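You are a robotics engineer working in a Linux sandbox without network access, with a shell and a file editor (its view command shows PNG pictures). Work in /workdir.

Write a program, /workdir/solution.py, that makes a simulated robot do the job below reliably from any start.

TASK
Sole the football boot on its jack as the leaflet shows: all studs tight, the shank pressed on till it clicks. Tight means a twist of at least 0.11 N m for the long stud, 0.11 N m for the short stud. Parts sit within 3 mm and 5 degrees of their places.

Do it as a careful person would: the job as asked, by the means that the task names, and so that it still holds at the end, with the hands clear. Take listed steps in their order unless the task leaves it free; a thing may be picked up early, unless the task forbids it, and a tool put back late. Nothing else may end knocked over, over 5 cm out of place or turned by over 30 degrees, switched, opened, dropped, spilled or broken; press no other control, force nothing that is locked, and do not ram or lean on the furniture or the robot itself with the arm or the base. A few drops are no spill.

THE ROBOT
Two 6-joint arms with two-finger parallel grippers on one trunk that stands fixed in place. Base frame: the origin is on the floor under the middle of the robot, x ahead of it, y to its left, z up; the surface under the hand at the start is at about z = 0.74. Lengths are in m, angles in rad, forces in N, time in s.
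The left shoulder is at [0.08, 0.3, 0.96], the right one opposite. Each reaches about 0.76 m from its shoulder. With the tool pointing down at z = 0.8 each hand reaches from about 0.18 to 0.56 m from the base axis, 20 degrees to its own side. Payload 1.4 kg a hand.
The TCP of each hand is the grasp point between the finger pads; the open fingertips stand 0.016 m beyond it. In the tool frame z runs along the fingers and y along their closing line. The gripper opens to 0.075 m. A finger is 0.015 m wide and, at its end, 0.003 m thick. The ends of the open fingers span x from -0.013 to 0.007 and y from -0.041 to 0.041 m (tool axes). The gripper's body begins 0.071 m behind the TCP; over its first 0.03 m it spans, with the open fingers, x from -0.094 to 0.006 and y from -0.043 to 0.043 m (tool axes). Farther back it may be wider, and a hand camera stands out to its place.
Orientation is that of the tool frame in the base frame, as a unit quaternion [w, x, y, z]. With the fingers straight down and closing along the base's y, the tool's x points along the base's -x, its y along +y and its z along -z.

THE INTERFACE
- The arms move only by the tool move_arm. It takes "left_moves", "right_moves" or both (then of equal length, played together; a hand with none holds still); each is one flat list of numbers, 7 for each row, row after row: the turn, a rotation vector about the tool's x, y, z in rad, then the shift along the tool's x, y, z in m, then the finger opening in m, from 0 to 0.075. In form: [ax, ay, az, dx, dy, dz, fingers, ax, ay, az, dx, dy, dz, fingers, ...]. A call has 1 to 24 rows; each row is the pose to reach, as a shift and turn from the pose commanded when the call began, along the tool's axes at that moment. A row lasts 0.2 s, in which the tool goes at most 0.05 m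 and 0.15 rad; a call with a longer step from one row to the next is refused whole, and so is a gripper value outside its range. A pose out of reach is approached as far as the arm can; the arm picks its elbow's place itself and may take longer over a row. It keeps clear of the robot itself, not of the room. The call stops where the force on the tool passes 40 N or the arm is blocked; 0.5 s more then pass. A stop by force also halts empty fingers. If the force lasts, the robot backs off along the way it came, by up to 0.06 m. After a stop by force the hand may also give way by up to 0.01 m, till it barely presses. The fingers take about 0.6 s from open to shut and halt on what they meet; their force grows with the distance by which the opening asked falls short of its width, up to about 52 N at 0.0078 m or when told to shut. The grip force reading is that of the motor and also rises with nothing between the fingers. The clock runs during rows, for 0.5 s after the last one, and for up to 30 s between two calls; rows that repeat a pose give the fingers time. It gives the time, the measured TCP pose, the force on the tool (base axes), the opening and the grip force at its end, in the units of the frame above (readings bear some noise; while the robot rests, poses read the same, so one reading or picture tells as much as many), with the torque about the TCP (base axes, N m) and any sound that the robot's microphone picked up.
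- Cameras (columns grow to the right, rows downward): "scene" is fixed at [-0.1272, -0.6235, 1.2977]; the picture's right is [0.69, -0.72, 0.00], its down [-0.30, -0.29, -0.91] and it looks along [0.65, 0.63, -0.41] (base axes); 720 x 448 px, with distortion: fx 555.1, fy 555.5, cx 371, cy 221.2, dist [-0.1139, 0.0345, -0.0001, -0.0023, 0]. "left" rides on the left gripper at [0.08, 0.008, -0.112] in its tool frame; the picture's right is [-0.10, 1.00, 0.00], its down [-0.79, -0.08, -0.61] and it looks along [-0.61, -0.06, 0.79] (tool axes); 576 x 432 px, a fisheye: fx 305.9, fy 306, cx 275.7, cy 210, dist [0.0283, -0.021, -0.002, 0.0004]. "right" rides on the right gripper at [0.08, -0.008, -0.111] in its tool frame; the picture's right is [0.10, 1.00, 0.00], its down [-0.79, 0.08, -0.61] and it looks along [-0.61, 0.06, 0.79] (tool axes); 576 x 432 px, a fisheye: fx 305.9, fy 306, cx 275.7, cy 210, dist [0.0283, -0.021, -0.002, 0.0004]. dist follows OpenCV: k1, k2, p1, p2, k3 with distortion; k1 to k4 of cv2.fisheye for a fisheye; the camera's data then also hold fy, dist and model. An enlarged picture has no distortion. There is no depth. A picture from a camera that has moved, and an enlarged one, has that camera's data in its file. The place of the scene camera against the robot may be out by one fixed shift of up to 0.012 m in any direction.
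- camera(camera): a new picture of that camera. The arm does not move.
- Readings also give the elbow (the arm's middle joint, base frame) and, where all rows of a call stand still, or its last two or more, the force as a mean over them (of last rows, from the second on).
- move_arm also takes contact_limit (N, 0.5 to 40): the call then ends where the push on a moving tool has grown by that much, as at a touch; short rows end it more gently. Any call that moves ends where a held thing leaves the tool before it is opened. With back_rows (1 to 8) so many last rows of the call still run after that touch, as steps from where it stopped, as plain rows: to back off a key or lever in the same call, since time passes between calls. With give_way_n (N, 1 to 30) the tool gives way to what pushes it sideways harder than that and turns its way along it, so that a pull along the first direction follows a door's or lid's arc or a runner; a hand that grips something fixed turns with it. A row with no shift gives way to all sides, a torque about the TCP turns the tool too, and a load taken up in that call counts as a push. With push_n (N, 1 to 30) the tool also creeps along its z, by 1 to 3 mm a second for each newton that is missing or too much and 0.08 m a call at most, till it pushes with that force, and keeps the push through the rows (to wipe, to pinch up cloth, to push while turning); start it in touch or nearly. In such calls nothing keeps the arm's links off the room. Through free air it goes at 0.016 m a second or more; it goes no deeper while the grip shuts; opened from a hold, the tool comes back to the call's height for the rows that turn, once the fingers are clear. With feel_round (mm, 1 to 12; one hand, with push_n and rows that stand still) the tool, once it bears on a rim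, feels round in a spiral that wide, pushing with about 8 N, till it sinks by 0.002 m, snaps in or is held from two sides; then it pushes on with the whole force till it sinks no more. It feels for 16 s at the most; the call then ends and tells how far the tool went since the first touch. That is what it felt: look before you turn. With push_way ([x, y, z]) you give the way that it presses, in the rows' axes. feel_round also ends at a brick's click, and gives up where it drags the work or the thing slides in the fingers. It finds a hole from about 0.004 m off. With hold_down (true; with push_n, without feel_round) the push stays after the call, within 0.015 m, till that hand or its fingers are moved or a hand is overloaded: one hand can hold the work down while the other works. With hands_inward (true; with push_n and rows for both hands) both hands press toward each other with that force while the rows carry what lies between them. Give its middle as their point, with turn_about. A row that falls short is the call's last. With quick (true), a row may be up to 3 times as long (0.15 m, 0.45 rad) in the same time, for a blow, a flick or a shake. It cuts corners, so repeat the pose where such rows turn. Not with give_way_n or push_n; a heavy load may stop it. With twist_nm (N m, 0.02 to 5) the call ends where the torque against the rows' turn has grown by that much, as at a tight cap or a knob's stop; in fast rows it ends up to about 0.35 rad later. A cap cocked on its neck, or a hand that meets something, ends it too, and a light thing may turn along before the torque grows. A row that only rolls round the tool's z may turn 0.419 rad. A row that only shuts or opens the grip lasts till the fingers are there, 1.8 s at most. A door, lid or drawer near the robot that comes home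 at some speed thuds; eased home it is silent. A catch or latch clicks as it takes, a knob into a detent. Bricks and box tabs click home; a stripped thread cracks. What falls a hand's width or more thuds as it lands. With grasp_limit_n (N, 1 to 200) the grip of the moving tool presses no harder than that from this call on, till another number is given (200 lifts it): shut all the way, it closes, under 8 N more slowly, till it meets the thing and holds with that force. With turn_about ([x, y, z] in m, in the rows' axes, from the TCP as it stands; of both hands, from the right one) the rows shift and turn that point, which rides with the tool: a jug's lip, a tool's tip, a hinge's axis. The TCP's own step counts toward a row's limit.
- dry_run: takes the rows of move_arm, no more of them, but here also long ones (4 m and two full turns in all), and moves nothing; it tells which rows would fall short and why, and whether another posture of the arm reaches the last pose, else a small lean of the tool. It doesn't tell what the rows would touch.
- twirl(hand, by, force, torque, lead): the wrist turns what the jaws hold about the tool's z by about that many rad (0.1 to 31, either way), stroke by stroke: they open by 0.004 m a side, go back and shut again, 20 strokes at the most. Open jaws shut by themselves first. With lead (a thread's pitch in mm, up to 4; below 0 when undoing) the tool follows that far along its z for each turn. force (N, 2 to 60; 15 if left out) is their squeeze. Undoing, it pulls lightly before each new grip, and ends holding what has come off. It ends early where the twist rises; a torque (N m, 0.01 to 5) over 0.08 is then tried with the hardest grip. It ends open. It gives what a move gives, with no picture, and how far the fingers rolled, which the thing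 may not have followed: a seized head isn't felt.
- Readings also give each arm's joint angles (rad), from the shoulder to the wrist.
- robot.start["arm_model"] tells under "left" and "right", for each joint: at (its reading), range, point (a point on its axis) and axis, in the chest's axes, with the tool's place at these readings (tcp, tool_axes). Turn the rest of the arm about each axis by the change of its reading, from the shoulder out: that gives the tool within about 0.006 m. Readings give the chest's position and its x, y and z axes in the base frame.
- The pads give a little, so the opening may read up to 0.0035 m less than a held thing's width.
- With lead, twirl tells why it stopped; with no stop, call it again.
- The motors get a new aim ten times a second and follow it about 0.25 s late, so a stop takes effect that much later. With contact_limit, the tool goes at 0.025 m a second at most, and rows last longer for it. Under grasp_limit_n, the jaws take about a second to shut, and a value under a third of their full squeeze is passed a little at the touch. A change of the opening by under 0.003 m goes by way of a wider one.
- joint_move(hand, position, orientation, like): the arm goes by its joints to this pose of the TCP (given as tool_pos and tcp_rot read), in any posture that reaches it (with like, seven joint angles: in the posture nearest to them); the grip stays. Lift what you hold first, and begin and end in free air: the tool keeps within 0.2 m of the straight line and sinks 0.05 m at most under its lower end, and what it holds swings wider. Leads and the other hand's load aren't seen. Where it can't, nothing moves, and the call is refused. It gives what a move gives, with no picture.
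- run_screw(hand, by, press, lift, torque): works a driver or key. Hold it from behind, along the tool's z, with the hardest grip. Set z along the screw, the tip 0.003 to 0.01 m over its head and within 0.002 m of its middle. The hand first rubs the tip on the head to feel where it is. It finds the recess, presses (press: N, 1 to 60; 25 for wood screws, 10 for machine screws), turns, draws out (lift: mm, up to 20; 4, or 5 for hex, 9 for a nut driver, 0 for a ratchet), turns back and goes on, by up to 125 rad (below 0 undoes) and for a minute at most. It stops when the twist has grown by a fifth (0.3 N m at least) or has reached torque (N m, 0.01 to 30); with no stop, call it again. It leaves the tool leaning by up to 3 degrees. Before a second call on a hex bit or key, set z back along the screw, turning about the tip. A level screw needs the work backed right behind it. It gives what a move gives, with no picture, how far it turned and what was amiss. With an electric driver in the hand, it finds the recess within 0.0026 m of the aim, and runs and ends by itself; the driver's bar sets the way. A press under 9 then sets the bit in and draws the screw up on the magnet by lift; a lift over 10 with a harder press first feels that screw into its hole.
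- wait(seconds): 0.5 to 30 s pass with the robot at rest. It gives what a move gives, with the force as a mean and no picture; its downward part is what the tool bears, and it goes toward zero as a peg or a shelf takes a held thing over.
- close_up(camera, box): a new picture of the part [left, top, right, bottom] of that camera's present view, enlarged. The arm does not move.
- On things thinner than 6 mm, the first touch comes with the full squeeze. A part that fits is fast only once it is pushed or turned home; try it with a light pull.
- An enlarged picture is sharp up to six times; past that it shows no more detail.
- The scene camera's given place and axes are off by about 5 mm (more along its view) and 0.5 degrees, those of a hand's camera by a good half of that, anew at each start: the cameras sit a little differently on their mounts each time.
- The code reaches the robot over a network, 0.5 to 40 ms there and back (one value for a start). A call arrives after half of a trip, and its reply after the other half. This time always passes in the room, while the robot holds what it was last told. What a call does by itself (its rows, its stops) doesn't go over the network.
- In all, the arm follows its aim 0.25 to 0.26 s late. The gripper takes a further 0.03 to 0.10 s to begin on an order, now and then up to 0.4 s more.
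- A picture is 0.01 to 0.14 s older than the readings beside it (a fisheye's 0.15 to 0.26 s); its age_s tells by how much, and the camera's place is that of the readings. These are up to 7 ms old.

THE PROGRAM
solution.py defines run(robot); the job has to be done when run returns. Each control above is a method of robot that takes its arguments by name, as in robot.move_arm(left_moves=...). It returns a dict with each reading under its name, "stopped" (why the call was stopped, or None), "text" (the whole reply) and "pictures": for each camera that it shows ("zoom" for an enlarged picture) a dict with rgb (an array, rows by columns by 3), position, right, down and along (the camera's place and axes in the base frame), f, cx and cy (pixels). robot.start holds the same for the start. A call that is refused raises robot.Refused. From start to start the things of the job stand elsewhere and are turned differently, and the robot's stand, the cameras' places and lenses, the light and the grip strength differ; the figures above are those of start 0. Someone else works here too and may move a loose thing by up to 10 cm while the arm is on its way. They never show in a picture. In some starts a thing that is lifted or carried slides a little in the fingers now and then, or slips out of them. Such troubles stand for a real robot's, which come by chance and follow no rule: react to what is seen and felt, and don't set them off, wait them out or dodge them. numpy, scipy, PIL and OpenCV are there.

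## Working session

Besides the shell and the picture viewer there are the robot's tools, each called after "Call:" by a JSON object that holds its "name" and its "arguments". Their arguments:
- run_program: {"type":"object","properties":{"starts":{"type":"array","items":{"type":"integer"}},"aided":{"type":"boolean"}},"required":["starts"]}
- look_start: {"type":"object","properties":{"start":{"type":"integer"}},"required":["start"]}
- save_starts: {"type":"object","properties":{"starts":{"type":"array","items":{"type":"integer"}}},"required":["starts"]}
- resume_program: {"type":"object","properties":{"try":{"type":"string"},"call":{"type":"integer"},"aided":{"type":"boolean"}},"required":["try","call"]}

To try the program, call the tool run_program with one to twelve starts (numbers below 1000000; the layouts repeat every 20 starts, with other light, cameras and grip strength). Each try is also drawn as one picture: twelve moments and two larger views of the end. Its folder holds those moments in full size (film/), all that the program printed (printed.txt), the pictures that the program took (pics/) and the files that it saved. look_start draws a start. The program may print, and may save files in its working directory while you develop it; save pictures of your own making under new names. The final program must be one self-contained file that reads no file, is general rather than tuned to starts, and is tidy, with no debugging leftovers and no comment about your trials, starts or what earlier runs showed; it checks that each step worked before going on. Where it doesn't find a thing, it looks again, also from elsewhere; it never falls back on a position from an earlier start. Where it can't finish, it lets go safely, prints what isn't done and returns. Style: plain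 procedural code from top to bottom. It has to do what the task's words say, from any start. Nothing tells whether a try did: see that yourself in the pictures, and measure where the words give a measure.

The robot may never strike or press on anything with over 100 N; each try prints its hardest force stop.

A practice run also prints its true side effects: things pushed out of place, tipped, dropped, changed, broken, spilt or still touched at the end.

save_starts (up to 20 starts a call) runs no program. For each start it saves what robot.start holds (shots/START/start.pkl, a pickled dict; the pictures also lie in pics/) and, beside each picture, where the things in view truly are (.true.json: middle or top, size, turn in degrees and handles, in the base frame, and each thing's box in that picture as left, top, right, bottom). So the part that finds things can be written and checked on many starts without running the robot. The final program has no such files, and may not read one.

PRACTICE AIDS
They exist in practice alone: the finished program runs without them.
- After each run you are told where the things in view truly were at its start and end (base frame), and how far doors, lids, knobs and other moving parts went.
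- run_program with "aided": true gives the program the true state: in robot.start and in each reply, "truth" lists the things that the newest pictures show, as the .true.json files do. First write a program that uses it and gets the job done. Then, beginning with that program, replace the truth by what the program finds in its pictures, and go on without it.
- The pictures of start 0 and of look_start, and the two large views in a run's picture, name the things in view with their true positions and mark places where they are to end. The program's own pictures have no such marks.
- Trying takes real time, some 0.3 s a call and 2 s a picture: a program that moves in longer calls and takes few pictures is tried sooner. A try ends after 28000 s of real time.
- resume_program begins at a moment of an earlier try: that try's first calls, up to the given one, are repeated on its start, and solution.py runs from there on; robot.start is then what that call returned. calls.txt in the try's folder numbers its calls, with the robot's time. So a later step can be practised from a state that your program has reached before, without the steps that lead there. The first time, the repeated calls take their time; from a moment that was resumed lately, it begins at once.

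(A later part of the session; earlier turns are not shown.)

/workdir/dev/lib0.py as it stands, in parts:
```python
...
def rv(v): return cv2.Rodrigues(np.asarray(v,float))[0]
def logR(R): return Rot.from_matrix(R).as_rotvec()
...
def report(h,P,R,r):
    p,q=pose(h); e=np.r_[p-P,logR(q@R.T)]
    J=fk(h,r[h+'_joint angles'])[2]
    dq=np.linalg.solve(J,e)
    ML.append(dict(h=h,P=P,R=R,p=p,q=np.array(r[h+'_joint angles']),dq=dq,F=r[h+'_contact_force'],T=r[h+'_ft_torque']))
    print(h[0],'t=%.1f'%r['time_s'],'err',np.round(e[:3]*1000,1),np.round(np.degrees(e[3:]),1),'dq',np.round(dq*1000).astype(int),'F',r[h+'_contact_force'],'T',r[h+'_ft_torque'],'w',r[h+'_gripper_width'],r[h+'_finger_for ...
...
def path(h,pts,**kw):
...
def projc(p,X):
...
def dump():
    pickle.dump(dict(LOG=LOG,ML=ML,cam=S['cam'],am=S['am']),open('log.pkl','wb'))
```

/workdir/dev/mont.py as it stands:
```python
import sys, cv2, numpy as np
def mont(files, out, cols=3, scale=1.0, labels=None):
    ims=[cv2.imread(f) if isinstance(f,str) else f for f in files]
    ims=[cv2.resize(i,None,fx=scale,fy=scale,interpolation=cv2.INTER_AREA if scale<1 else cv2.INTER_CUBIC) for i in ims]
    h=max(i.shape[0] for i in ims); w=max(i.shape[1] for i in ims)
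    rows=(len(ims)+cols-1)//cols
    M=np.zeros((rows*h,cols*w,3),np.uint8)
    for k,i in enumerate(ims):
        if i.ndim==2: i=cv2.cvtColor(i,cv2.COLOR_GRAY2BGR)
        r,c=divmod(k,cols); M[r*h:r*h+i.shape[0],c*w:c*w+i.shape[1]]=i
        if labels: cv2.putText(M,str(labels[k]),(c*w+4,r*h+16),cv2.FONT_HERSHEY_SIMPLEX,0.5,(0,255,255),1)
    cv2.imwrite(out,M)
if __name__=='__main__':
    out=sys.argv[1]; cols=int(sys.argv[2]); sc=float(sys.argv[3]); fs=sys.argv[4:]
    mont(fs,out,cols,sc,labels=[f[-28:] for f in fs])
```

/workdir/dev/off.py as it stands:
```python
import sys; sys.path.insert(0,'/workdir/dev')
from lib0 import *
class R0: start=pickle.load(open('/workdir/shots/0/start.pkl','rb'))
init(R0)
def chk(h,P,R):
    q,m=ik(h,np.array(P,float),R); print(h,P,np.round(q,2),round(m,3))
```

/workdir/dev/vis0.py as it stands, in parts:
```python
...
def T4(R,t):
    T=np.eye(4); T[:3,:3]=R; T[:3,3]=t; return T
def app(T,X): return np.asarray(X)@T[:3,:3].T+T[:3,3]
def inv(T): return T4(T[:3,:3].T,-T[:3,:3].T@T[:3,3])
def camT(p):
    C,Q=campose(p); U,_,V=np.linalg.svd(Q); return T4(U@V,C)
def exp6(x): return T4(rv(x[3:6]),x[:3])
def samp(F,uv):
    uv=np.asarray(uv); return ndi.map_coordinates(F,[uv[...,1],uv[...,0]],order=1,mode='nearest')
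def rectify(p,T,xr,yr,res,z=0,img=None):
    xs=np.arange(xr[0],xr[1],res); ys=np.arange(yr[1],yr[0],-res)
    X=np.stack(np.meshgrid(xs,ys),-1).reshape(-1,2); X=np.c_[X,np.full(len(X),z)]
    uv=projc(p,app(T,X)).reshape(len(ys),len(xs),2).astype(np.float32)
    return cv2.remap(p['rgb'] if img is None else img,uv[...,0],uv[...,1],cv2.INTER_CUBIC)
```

View /workdir/dev/m1.png

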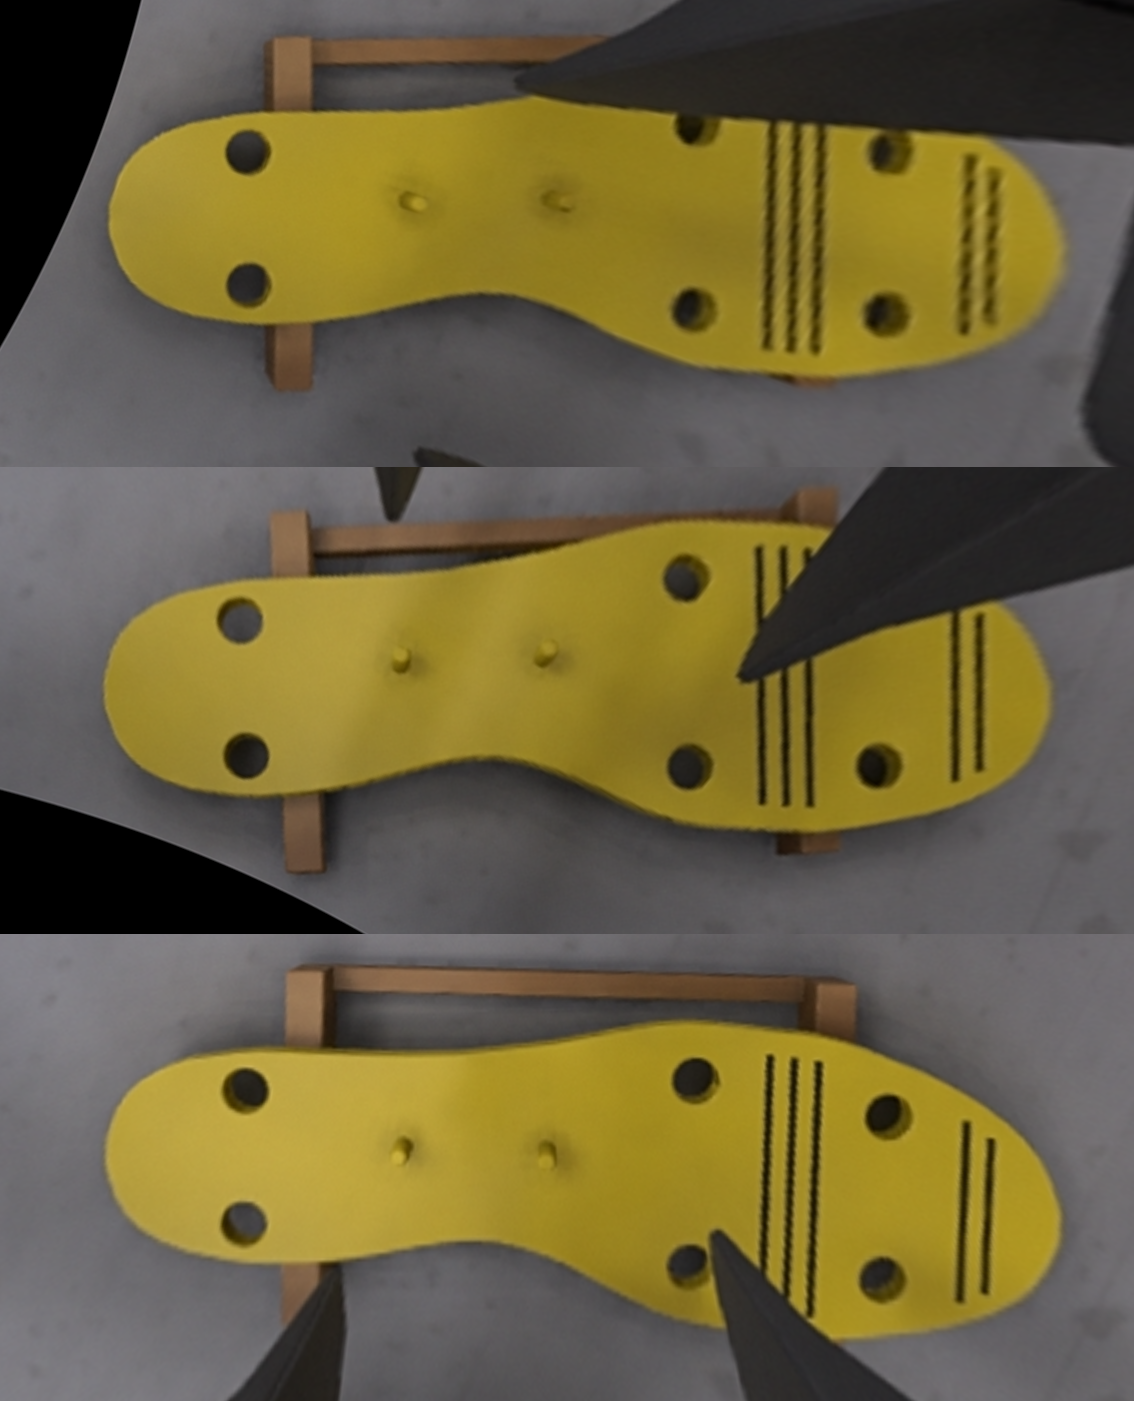

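```bash
cd /workdir; cat > dev/g2.py <<'E'
from off import *
exec(open('/workdir/dev/vis0.py').read())
from scipy.interpolate import CubicSpline
L=pickle.load(open('/workdir/runs/005_start0/log.pkl','rb'))['LOG']
W=T4(rv([0,0,np.radians(24)]),[.556,.372,.758])
groups=[[0,1,2],[3,4,5],[6,7,8]]
px=lambda u,v:np.array([-.17+u*.0003,.07-v*.0003])
init=[{0:(247,151),1:(248,284),2:(697,124),3:(693,309),4:(889,152),5:(887,313)},
 {0:(240,153),1:(246,288),2:(686,110),3:(689,299),5:(879,298)},
 {0:(245,155),1:(244,289),2:(695,146),3:(689,331),4:(888,182),5:(882,345)}]
H=np.array([[-.096,.025],[-.096,-.015],[.036,.032],[.036,-.024],[.093,.023],[.093,-.025]])
Ts=[]
for g,ini in zip(groups,init):
    p=L[g[0]]['pic']; T=inv(camT(p))@W
    idx=list(ini); uv=projc(p,app(T,[np.r_[px(*ini[k]),0] for k in idx]))
    s=least_squares(lambda x:(projc(p,app(T@exp6(x),np.c_[H[idx],np.zeros(len(idx))]))-uv).ravel(),np.zeros(6))
    Ts.append(T@exp6(s.x))
def yel(rgb):
    f=rgb.astype(np.float32); return np.minimum(f[...,0],f[...,1])-f[...,2]
def lum(rgb):
    f=rgb.astype(np.float32); return f[...,0]+f[...,1]
# outline init
p=L[6]['pic']; im=rectify(p,Ts[2],(-.17,.17),(-.07,.07),.0003); m=yel(im)>55
im=rectify(L[3]['pic'],Ts[1],(-.17,.17),(-.07,.07),.0003); m|=yel(im)>55
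m=ndi.binary_fill_holes(ndi.binary_closing(m,iterations=6))
c=max(cv2.findContours(m.astype(np.uint8),0,1)[0],key=len)[:,0].astype(float); c=ndi.gaussian_filter1d(c,6,axis=0,mode='wrap')
c=np.array([px(*u) for u in c]); 
if cv2.contourArea(c.astype(np.float32),True)<0: c=c[::-1]
c=np.roll(c,-np.argmin(c[:,0]),0)
s=np.r_[0,np.cumsum(np.linalg.norm(np.diff(np.r_[c,c[:1]],axis=0),axis=1))]; NC=48
C0=np.c_[[np.interp(np.arange(NC)/NC*s[-1],s[:-1],c[:,k]) for k in (0,1)]].T
def spl(C): return CubicSpline(np.arange(NC+1),np.r_[C,C[:1]],bc_type='periodic')
d=spl(C0)(np.arange(NC),1); N0=np.c_[d[:,1],-d[:,0]]/np.linalg.norm(d,axis=1)[:,None]
tt=np.arange(0,NC,.1); an=np.arange(0,2*np.pi,2*np.pi/40)
def model(x):
    Hh=x[:12].reshape(6,2); r=x[12]; C=C0+N0*x[13:13+NC,None]; sp=spl(C)
    X=[sp(tt)]; d=sp(tt,1); N=[np.c_[d[:,1],-d[:,0]]/np.linalg.norm(d,axis=1)[:,None]]; K=[np.zeros(len(tt))]
    u=np.c_[np.cos(an),np.sin(an)]
    for h in Hh: X.append(h+r*u); N.append(-u); K.append(np.ones(len(an)))
    X=np.vstack(X);N=np.vstack(N)
    return np.c_[X,np.zeros(len(X))],np.c_[N,np.zeros(len(N))],np.concatenate(K)
x=np.r_[H.ravel(),.0067,np.zeros(NC)]; ns=len(x)
for it,rng in enumerate([.002,.0015,.001,.0007,.0007]):
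    X,N,K=model(x); obs=[]
    for gi,g in enumerate(groups):
        T=Ts[gi]; cam=inv(T)[:3,3]
        for i in g:
            p=L[i]['pic']; Y=ndi.gaussian_filter(yel(p['rgb']),.6); Lm=ndi.gaussian_filter(lum(p['rgb']),.6)
            o=np.linspace(-rng,rng,41)
            uv=projc(p,app(T,(X[:,None]+N[:,None]*o[None,:,None]).reshape(-1,3))).reshape(len(X),len(o),2)
            h,w=Y.shape; ok=((uv>2)&(uv<[w-3,h-3])).all((1,2))
            prof=np.where(K[:,None]==0,samp(Lm,uv)*0+samp(Y,uv),samp(Y,uv))
            gr=-np.gradient(ndi.gaussian_filter1d(prof,1.5,axis=1),axis=1); j=gr.argmax(1)
            away=((cam-X)*N).sum(1)/np.linalg.norm(cam-X,axis=1)
            ok&=(j>1)&(j<39)&(samp(Y,uv)[:,0]>60)&(prof[:,0]-prof[:,-1]>15)&((away<0.03)|(K==1))
            k=np.where(ok)[0]; u=uv[k,j[k]]
            a=projc(p,app(T,X[k])); b=projc(p,app(T,X[k]+1e-4*np.c_[-N[k,1],N[k,0],N[k,2]])); t=b-a; n=np.c_[t[:,1],-t[:,0]]/np.linalg.norm(t,axis=1)[:,None]
            obs.append((gi,p,k,u,n,np.where((K[k]==1)&(away[k]>0.03),0.5,1)))
    def res(z):
        X,N,K=model(z[:ns]); r=[]
        for gi,p,k,u,n,w in obs: r.append(w*((projc(p,app(Ts[gi]@exp6(z[ns+6*gi:ns+6*gi+6]),X[k]))-u)*n).sum(1))
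        O=X[K==0]; Hh=z[:12].reshape(6,2)
        r.append(1e5*np.array([O[:,0].max()-.14,O[:,0].min()+.14,Hh[0,0]-Hh[1,0]+Hh[2,0]-Hh[3,0]+Hh[4,0]-Hh[5,0],O[:,1].max()+O[:,1].min()])*.3)
        r.append(np.diff(z[13:ns])*100)
        return np.concatenate(r)
    s=least_squares(res,np.r_[x,np.zeros(18)],loss='soft_l1',f_scale=.4,x_scale=1e-3,max_nfev=15)
    x=s.x[:ns]; Ts=[Ts[g]@exp6(s.x[ns+6*g:ns+6*g+6]) for g in range(3)]
    print(np.median(np.abs(s.fun)),np.round(x[:13]*1000,2))
X,N,K=model(x); O=X[K==0]; print(O.min(0),O.max(0))
pickle.dump(dict(H=x[:12].reshape(6,2),C=C0+N0*x[13:13+NC,None],O=O,Ts=Ts),open('plate.pkl','wb'))
for g,T in zip(groups,Ts):
    E=W@inv(T)@inv(camT(L[g[0]]['pic'])); Ct=W@inv(T); Cr=camT(L[g[0]]['pic']); print(np.round((Ct[:3,3]-Cr[:3,3])*1000,1),np.round(np.degrees(logR(Ct[:3,:3]@Cr[:3,:3].T)),2))
ims=[]
for gi,i in [(0,1),(1,4),(2,7)]:
    im=rectify(L[i]['pic'],Ts[gi],(-.15,.15),(-.055,.055),0.0002)[:,:,::-1].copy()
    for q in X: cv2.circle(im,(int((q[0]+.15)/.0002),int((.055-q[1])/.0002)),1,(255,0,0),-1)
    ims.append(im)
from mont import mont
mont(ims,'/workdir/dev/m1.png',1)
E
cd dev; time python3 g2.py
```

```text
0.3256103989497078 [-97.71  23.56 -97.71 -15.91  33.51  30.53  33.56 -24.61  89.81  21.29  89.77 -26.51   6.39]
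0.3090638524689441 [-98.35  23.18 -98.35 -16.33  33.14  30.13  33.2  -25.05  89.5   20.93  89.44 -26.97   6.42]
0.3002128199104126 [-98.45  22.92 -98.41 -16.65  33.14  29.76  33.21 -25.4   89.5   20.54  89.4  -27.34   6.44]
0.3035470290440424 [-98.37  23.33 -98.5  -16.31  33.25  29.31  33.3  -25.75  89.36  19.95  89.44 -28.02   6.43]
0.29441679674017207 [-98.37  23.56 -98.5  -16.06  33.25  29.41  33.33 -25.64  89.42  19.95  89.47 -27.92   6.41]
[-0.14000026 -0.04597224  0.        ] [0.14000009 0.04597233 0.        ]
[-4.  10.1 -3.2] [-3.52 -0.73 -0.95]
[-6.7  6.4  1.9] [-2.92 -0.88 -2.71]
[-4.2  4.2 -6.4] [-1.83  0.11  1.02]
real	0m7.251s
user	0m12.094s
sys	0m0.196s
```

View /workdir/dev/m1.png

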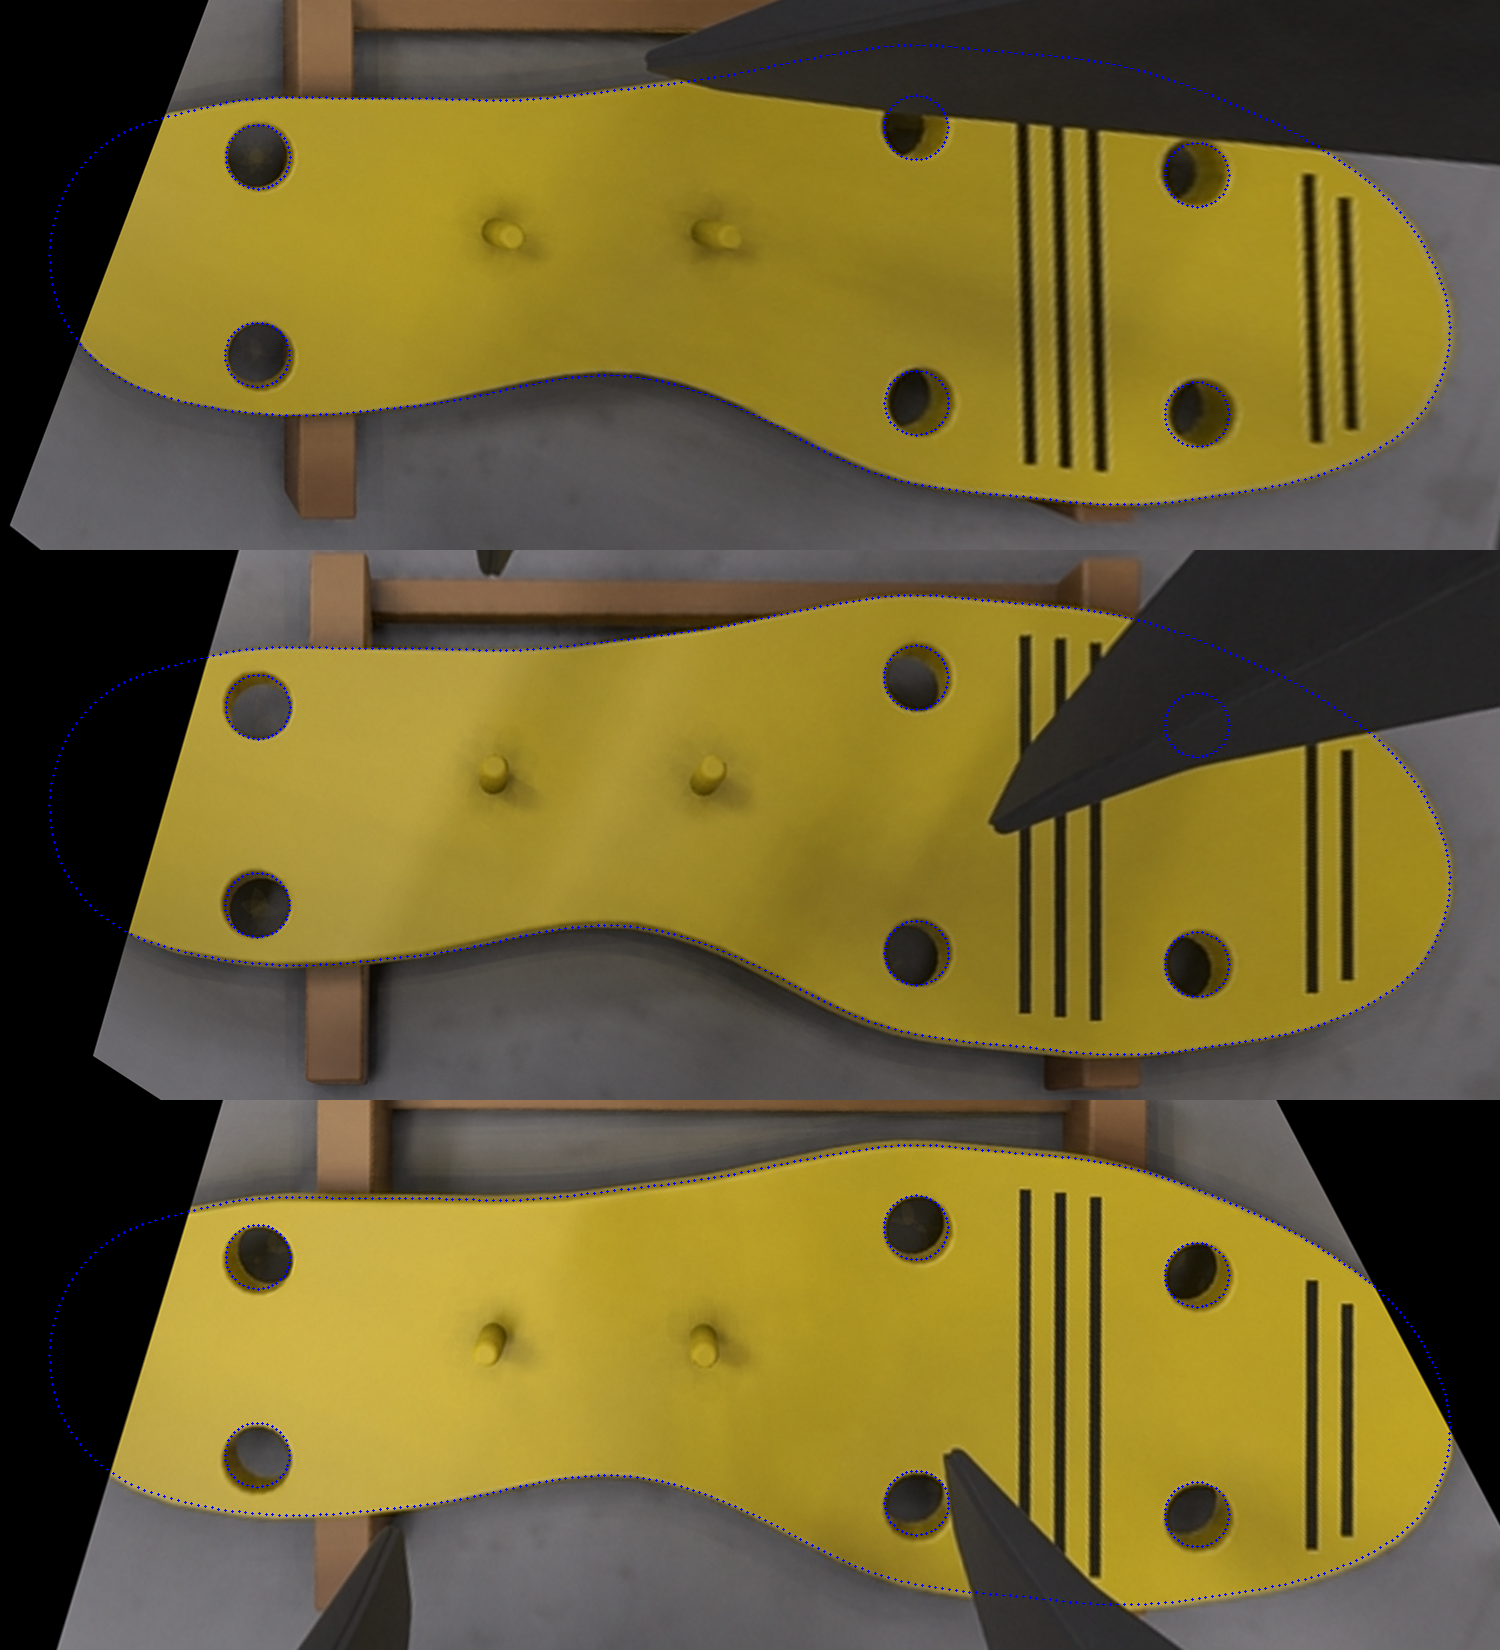

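```bash
cd /workdir; python3 -c "
import cv2,sys
sys.path.insert(0,'dev')
from mont import mont
ims=[]
for i in range(20):
    a=cv2.imread(f'shots/{i}/pics/000_right.png')[20:290,250:576]; ims.append(a)
mont(ims,'dev/m1.png',5,1,labels=list(range(20)))
import json
ims=[]
for i in range(20):
    t=[t for t in json.load(open(f'shots/{i}/pics/000_scene.true.json'))['things'] if t['name']=='leaflet']
    if not t: continue
    l,tp,r,b=t[0]['box']; a=cv2.imread(f'shots/{i}/pics/000_scene.png')[max(tp,0):b,max(l,0):r]; ims.append(cv2.resize(a,(300,260),interpolation=cv2.INTER_CUBIC))
mont(ims,'dev/m2.png',6,1)
"
```

```text
(no output)
```

View /workdir/dev/m1.png

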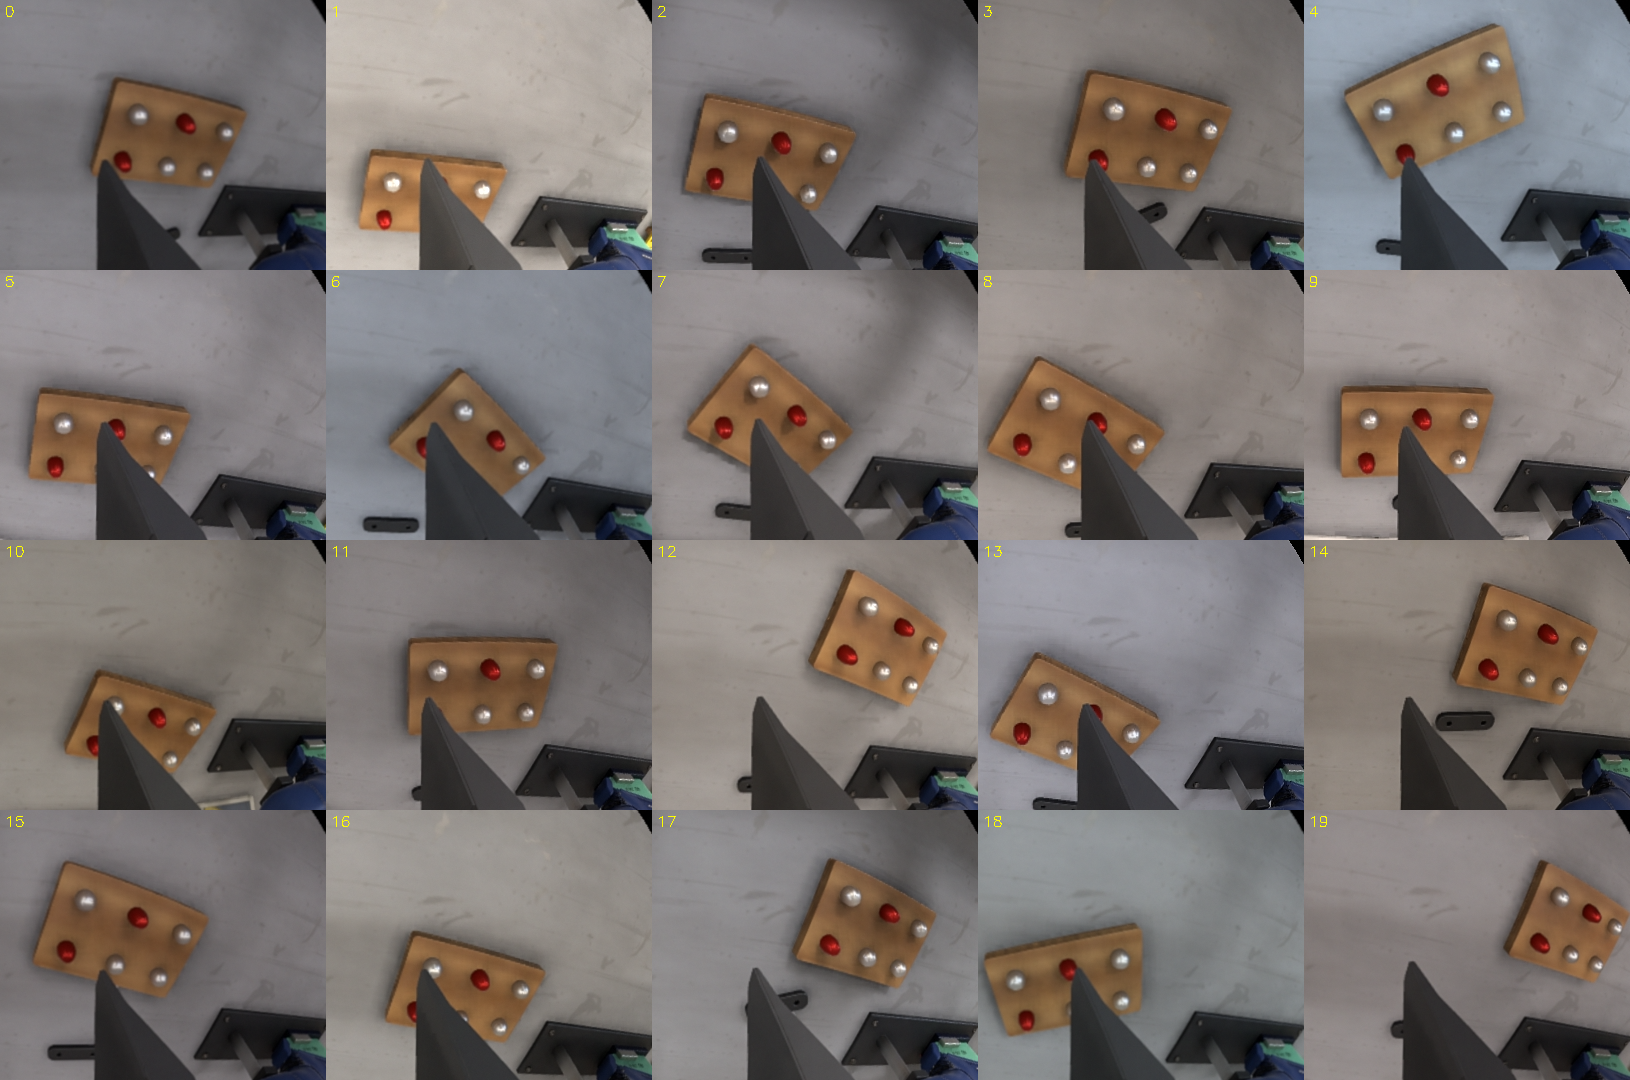

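View /workdir/dev/m2.png

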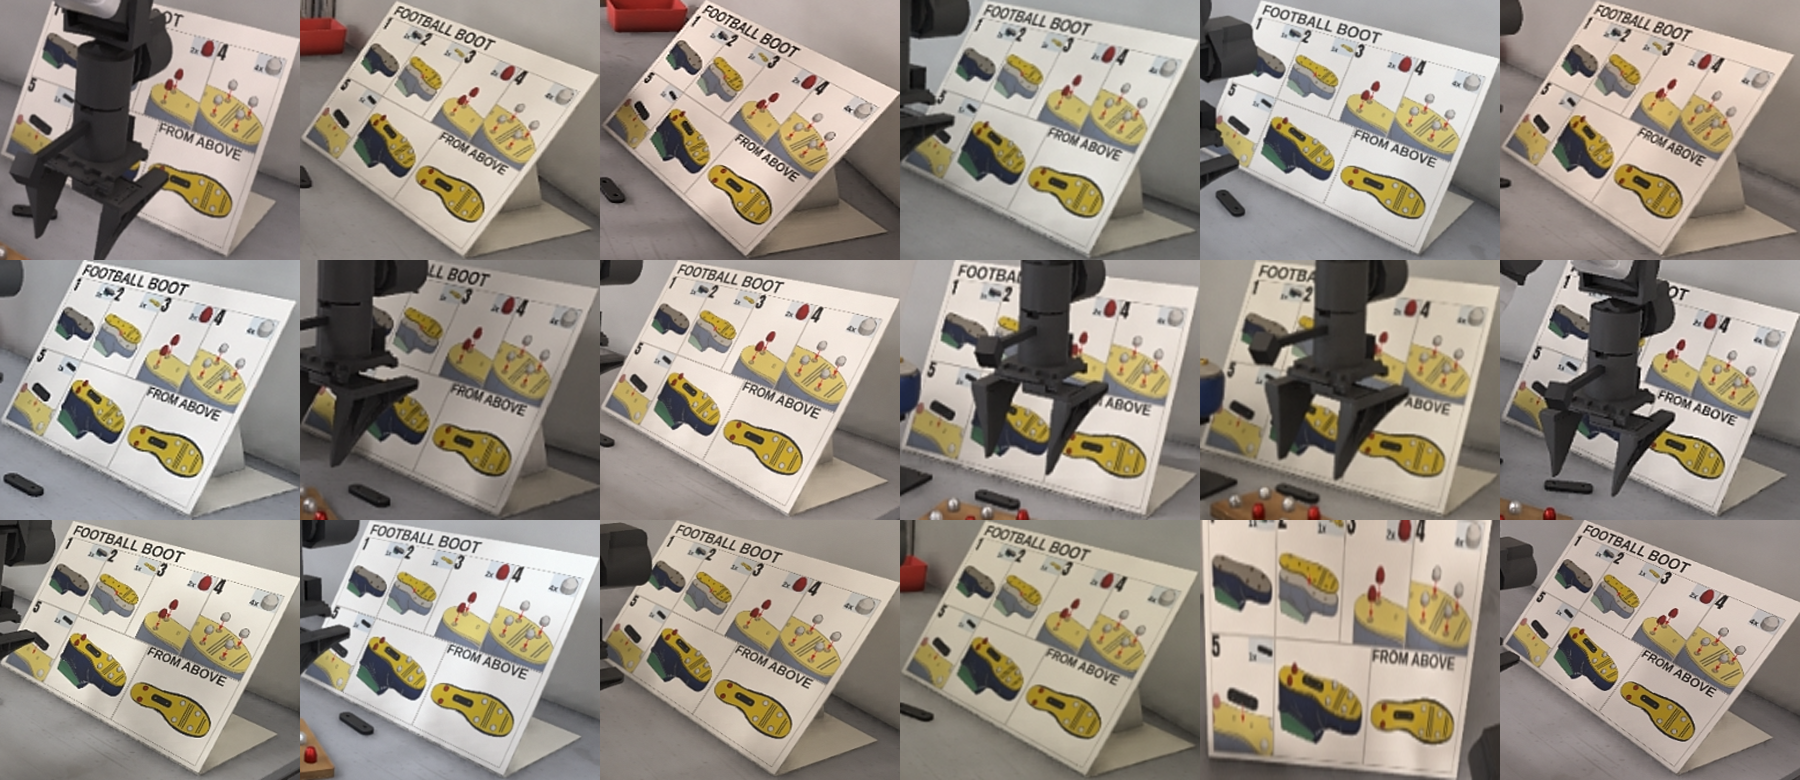

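```bash
cd /workdir; python3 -c "
import cv2,sys,pickle,numpy as np
sys.path.insert(0,'dev')
from mont import mont
L=pickle.load(open('runs/005_start0/log.pkl','rb'))['LOG']
ims=[]
for i,(x,y) in [(6,(115,90)),(7,(330,230)),(12,(350,70)),(24,(240,140))]:
    a=L[i]['pic']['rgb'][y:y+64,x:x+64]; ims.append(cv2.resize(a[:,:,::-1],None,fx=6,fy=6,interpolation=cv2.INTER_NEAREST))
    f=a.astype(float); Y=np.minimum(f[...,0],f[...,1])-f[...,2]
    ims.append(cv2.resize(np.clip(Y*1.6+20,0,255).astype(np.uint8),None,fx=6,fy=6,interpolation=cv2.INTER_NEAREST))
mont(ims,'dev/m1.png',4,1)
print(L[7]['pic']['rgb'][240:275,350])
"
```

```text
[[175 151  36]
 [174 151  36]
 [173 150  34]
 [174 150  35]
 [175 151  36]
 [175 151  35]
 [175 151  34]
 [175 152  34]
 [175 151  34]
 [175 151  34]
 [175 150  34]
 [175 150  34]
 [175 150  33]
 [174 151  33]
 [175 151  34]
 [174 150  33]
 [175 150  34]
 [175 151  34]
 [175 151  34]
 [176 153  38]
 [175 152  42]
 [172 149  47]
 [164 142  50]
 [140 121  41]
 [126 108  39]
 [118 101  39]
 [110  94  39]
 [ 94  80  30]
 [ 87  73  27]
 [ 96  82  36]
 [100  86  36]
 [105  90  35]
 [115  98  36]
 [125 106  32]
 [137 115  29]]
```

View /workdir/dev/m1.png

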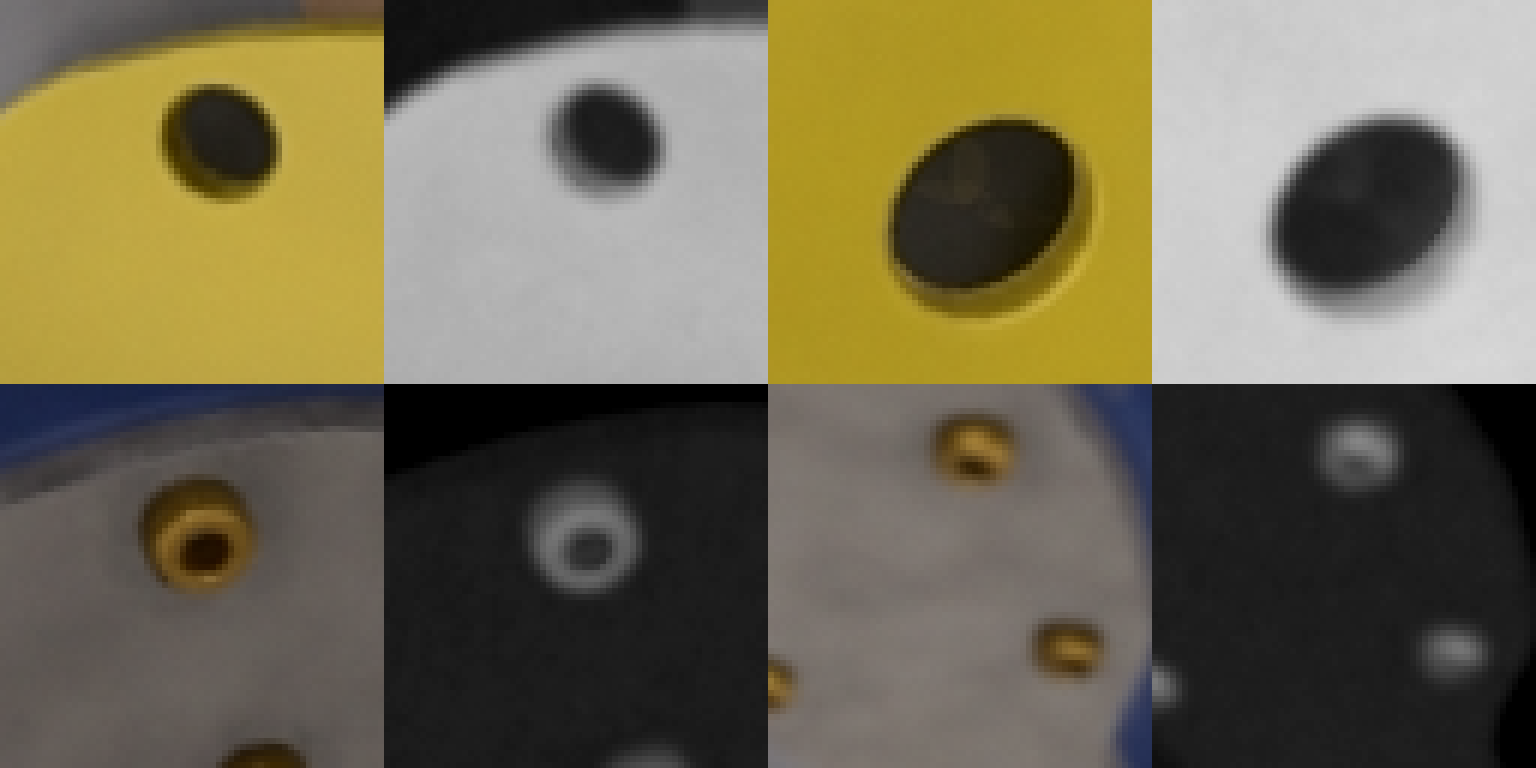

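```bash
cd /workdir; cat >> dev/vis0.py <<'E'
def feats(p):
    if 'F' not in p:
        f=p['rgb'].astype(np.float32); r,g,b=f[...,0],f[...,1],f[...,2]
        lum=.3*r+.59*g+.11*b
        F=[lum,np.minimum(r,g)-b,r-b,r-np.maximum(g,b)]
        p['F']=[cv2.GaussianBlur(x,(0,0),.7) for x in F]
    return p['F']
def edges(p,T,X,Tg,N,ch,pol,rng,minstep=3.):
    """nearest strong edge along the image normal of each model point"""
    F=feats(p); Xc=app(T,X)
    a=projc(p,Xc); t=projc(p,app(T,X+1e-4*Tg))-a; m=projc(p,app(T,X+1e-4*N))-a
    n=np.c_[t[:,1],-t[:,0]]/np.maximum(np.linalg.norm(t,axis=1),1e-12)[:,None]; n*=np.sign((n*m).sum(1))[:,None]
    h,w=F[0].shape
    o=np.arange(-rng-1,rng+1.01,.5); uv=a[:,None]+n[:,None]*o[None,:,None]
    ok=((uv>1)&(uv<[w-2,h-2])).all((1,2))&(Xc[:,2]>.02)
    prof=np.zeros(uv.shape[:2])
    for c in set(ch): prof[ch==c]=samp(F[c],uv[ch==c])
    g=(prof[:,2:]-prof[:,:-2])*pol[:,None]; oo=o[1:-1]
    pk=np.zeros_like(g,bool); pk[:,1:-1]=(g[:,1:-1]>=g[:,2:])&(g[:,1:-1]>g[:,:-2])
    sc=np.where(pk,g*np.exp(-.5*(oo/rng)**2),0); j=sc.argmax(1).clip(1,len(oo)-2); i=np.arange(len(X))
    g0,g1,g2=g[i,j-1],g[i,j],g[i,j+1]
    d=oo[j]+.5*np.clip(.5*(g0-g2)/np.minimum(g0-2*g1+g2,-1e-6),-1,1)
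    ok&=sc.max(1)>minstep
    return ok,a+n*d[:,None],n,g1
def ring(c,r,z,n=24):
    a=np.arange(n)*2*np.pi/n; u=np.c_[np.cos(a),np.sin(a),0*a]
    return np.r_[c[:2],z]+r*u,np.c_[-u[:,1],u[:,0],0*a],u
def hull(c,prof,cam,n=24):
    """silhouette of a convex turned body with upright axis through c; prof rows (r,z)"""
    prof=np.asarray(prof); mid=np.r_[c[:2],prof[:,1].mean()]; v=mid-cam; v/=np.linalg.norm(v)
    e1=np.cross(v,[0,0,1.]); e1/=np.linalg.norm(e1); e2=np.cross(v,e1)
    a=(np.arange(n)+.5)*2*np.pi/n; N=np.cos(a)[:,None]*e1+np.sin(a)[:,None]*e2
    hN=np.linalg.norm(N[:,:2],axis=1); k=(hN[:,None]*prof[:,0]+N[:,2:]*prof[:,1]).argmax(1)
    X=np.c_[c[:2]+N[:,:2]/hN[:,None]*prof[k,:1],prof[k,1]]
    return X,np.cross(v,N),N
E
cat > dev/g3.py <<'E'
from off import *
exec(open('/workdir/dev/vis0.py').read())
L=pickle.load(open('/workdir/runs/005_start0/log.pkl','rb'))['LOG']
H=np.array([[-98.2,23.6],[-98.2,-16.0],[33.4,29.4],[33.4,-25.6],[89.5,20.0],[89.5,-28]])/1000
W=T4(rv([0,0,-np.pi/2]),[.538,.087,.908])
groups=[[i,i+1,i+2] for i in range(9,36,3)]
def blobs(p):
    F=feats(p); f=p['rgb'].astype(float); m=(F[2]>28)&(F[2]>.38*f[...,0])
    n,lab,st,c=cv2.connectedComponentsWithStats(m.astype(np.uint8)); return c[1:][(st[1:,4]>15)&(st[1:,4]<700)]
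Ts=[]
for g in groups:
    p=L[g[0]]['pic']; T=inv(camT(p))@W; c=blobs(p); X=np.c_[H,np.full(6,-.0025)]
    uv=projc(p,app(T,X)); best=None
    for a in c:
        for b in uv:
            if np.linalg.norm(a-b)>45: continue
            d=np.linalg.norm((uv+a-b)[:,None]-c,axis=2); s=np.minimum(d.min(1),12).sum()
            if best is None or s<best[0]: best=(s,d.argmin(1),d.min(1)<12)
    k=best[2]; s=least_squares(lambda x:np.r_[(projc(p,app(T@exp6(x),X[k]))-c[best[1][k]]).ravel(),x[:3]/.02,x[3:]/.05],np.zeros(6),loss='soft_l1')
    Ts.append(T@exp6(s.x)); print(k.sum(),np.abs(s.fun).max())
def model(z,cam):
    Hh=z[:12].reshape(6,2); ro,hs,ri,bv=z[12:16]; out=[]
    for h in Hh:
        X,Tg,N=hull(h,[(ro,-hs),(ro,-bv),(ro-.3*bv,-.3*bv),(ro-bv,0)],cam,32); out.append((X,Tg,N,np.full(32,2),np.full(32,-1)))
        X,Tg,N=ring(h,ri,0); out.append((X,Tg,N,np.full(24,0),np.full(24,1)))
    return [np.concatenate(a) for a in zip(*out)]
x=np.r_[H.ravel(),.0055,.0045,.003,.001]; ns=16
for rng in [6,4,3,2,2]:
    obs=[]
    for gi,g in enumerate(groups):
        cam=inv(Ts[gi])[:3,3]; M=model(x,cam)
        for i in g:
            p=L[i]['pic']; ok,u,n,gg=edges(p,Ts[gi],*M,rng if 'model' not in p else max(2,rng/2)); obs.append((gi,p,ok,u[ok],n[ok],cam))
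    def res(z):
        r=[]
        for gi,p,k,u,n,cam in obs: r.append(((projc(p,app(Ts[gi]@exp6(z[ns+6*gi:ns+6*gi+6]),model(z,cam)[0][k]))-u)*n).sum(1))
        d=z[:12].reshape(6,2)-H
        r.append(1e5*np.r_[d.mean(0),(d*H).sum()*10,(d[:,0]*H[:,1]-d[:,1]*H[:,0]).sum()*10])
        return np.concatenate(r)
    s=least_squares(res,np.r_[x,np.zeros(6*len(groups))],loss='cauchy',f_scale=.5,x_scale=1e-3,max_nfev=8)
    x=s.x[:ns]; Ts=[Ts[g]@exp6(s.x[ns+6*g:ns+6*g+6]) for g in range(len(groups))]
    print(np.median(np.abs(s.fun)),np.round(x*1000,2))
ims=[]
for gi,g in enumerate(groups):
    Ct=W@inv(Ts[gi]); Cr=camT(L[g[0]]['pic']); print(L[g[0]]['cam'],np.round((Ct[:3,3]-Cr[:3,3])*1000,1),np.round(np.degrees(logR(Ct[:3,:3]@Cr[:3,:3].T)),2),np.round(L[g[0]]['read'][L[g[0]]['cam']+'_joint angles'],2))
    p=L[g[1]]['pic']; M=model(x,inv(Ts[gi])[:3,3]); uv=projc(p,app(Ts[gi],M[0])); c=projc(p,app(Ts[gi],[[*H[3],0]]))[0].astype(int).clip(50,525)
    im=cv2.resize(p['rgb'][c[1]-50:c[1]+50,c[0]-50:c[0]+50,::-1],None,fx=4,fy=4,interpolation=cv2.INTER_CUBIC)
    for q in uv: cv2.circle(im,tuple(((q-c+50.5)*4-.5).round().astype(int)),1,(255,255,0),-1)
    ims.append(im)
from mont import mont
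mont(ims,'/workdir/dev/m1.png',5)
E
cd dev; time python3 g3.py
```

```text
6 0.4465258929937403
6 0.9700008003562175
5 0.47273260563511893
3 0.4184097503742931
5 0.6464726402406882
6 0.8698536292724992
5 1.009127454020346
6 0.6686003508390743
4 1.2207272898240809
0.6778781386147599 [-98.16  23.44 -98.29 -16.56  33.68  29.11  33.55 -25.92  89.43  19.72  89.3  -28.16   5.61   5.06   2.67   1.31]
0.551877137734966 [-96.27  27.53 -96.81 -12.15  35.24  32.87  34.45 -22.11  91.03  23.2   90.38 -24.63   5.66   5.19   2.7    1.42]
0.5452915798282847 [-98.07  26.34 -98.57 -13.38  33.69  31.88  32.94 -23.22  89.61  22.26  89.01 -25.68   5.67   5.2    2.72   1.41]
0.540713871170808 [-97.9   26.33 -98.41 -13.39  33.83  31.87  33.09 -23.22  89.75  22.25  89.15 -25.69   5.67   5.2    2.72   1.41]
0.5416328620247319 [-97.91  26.33 -98.42 -13.39  33.82  31.87  33.07 -23.22  89.74  22.25  89.13 -25.69   5.67   5.2    2.72   1.41]
left [ 5.4  4.6 -4.4] [-1.13  0.61 -0.84] [ 0.19  0.65  0.    0.99  1.32  1.28 -1.  ]
left [ 4.8  7.3 -2.1] [-1.34  1.27 -1.4 ] [0.39 0.68 0.   0.9  1.2  1.58 0.03]
left [ 5.2  8.  -1.5] [-0.8   1.45 -1.97] [0.42 0.44 0.   1.49 0.52 1.61 0.05]
left [ 4.9  3.7 -3.6] [-0.66  0.71 -1.8 ] [ 0.31  0.52  0.    1.33  0.72  1.13 -0.6 ]
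left [ 2.9  7.9 -1.7] [-1.05  1.46 -1.91] [0.5  0.5  0.   1.36 0.69 1.98 0.55]
right [-9.5  1.   0. ] [ 1.81 -1.16 -2.85] [ 0.44  0.67  0.    0.89  1.26  1.27 -0.73]
right [-7.4  5.7 -0.2] [ 2.68 -1.03 -2.51] [0.57 0.7  0.   0.96 0.96 1.59 0.04]
right [-8.8  3.2  0.9] [ 1.91 -0.49 -2.03] [ 0.49  0.75  0.    0.95  0.87  1.13 -0.6 ]
right [-4.7  8.1  1.2] [ 3.32 -1.37 -2.26] [0.66 0.73 0.   1.   0.82 1.97 0.53]
real	0m45.745s
user	0m47.081s
sys	0m0.396s
```

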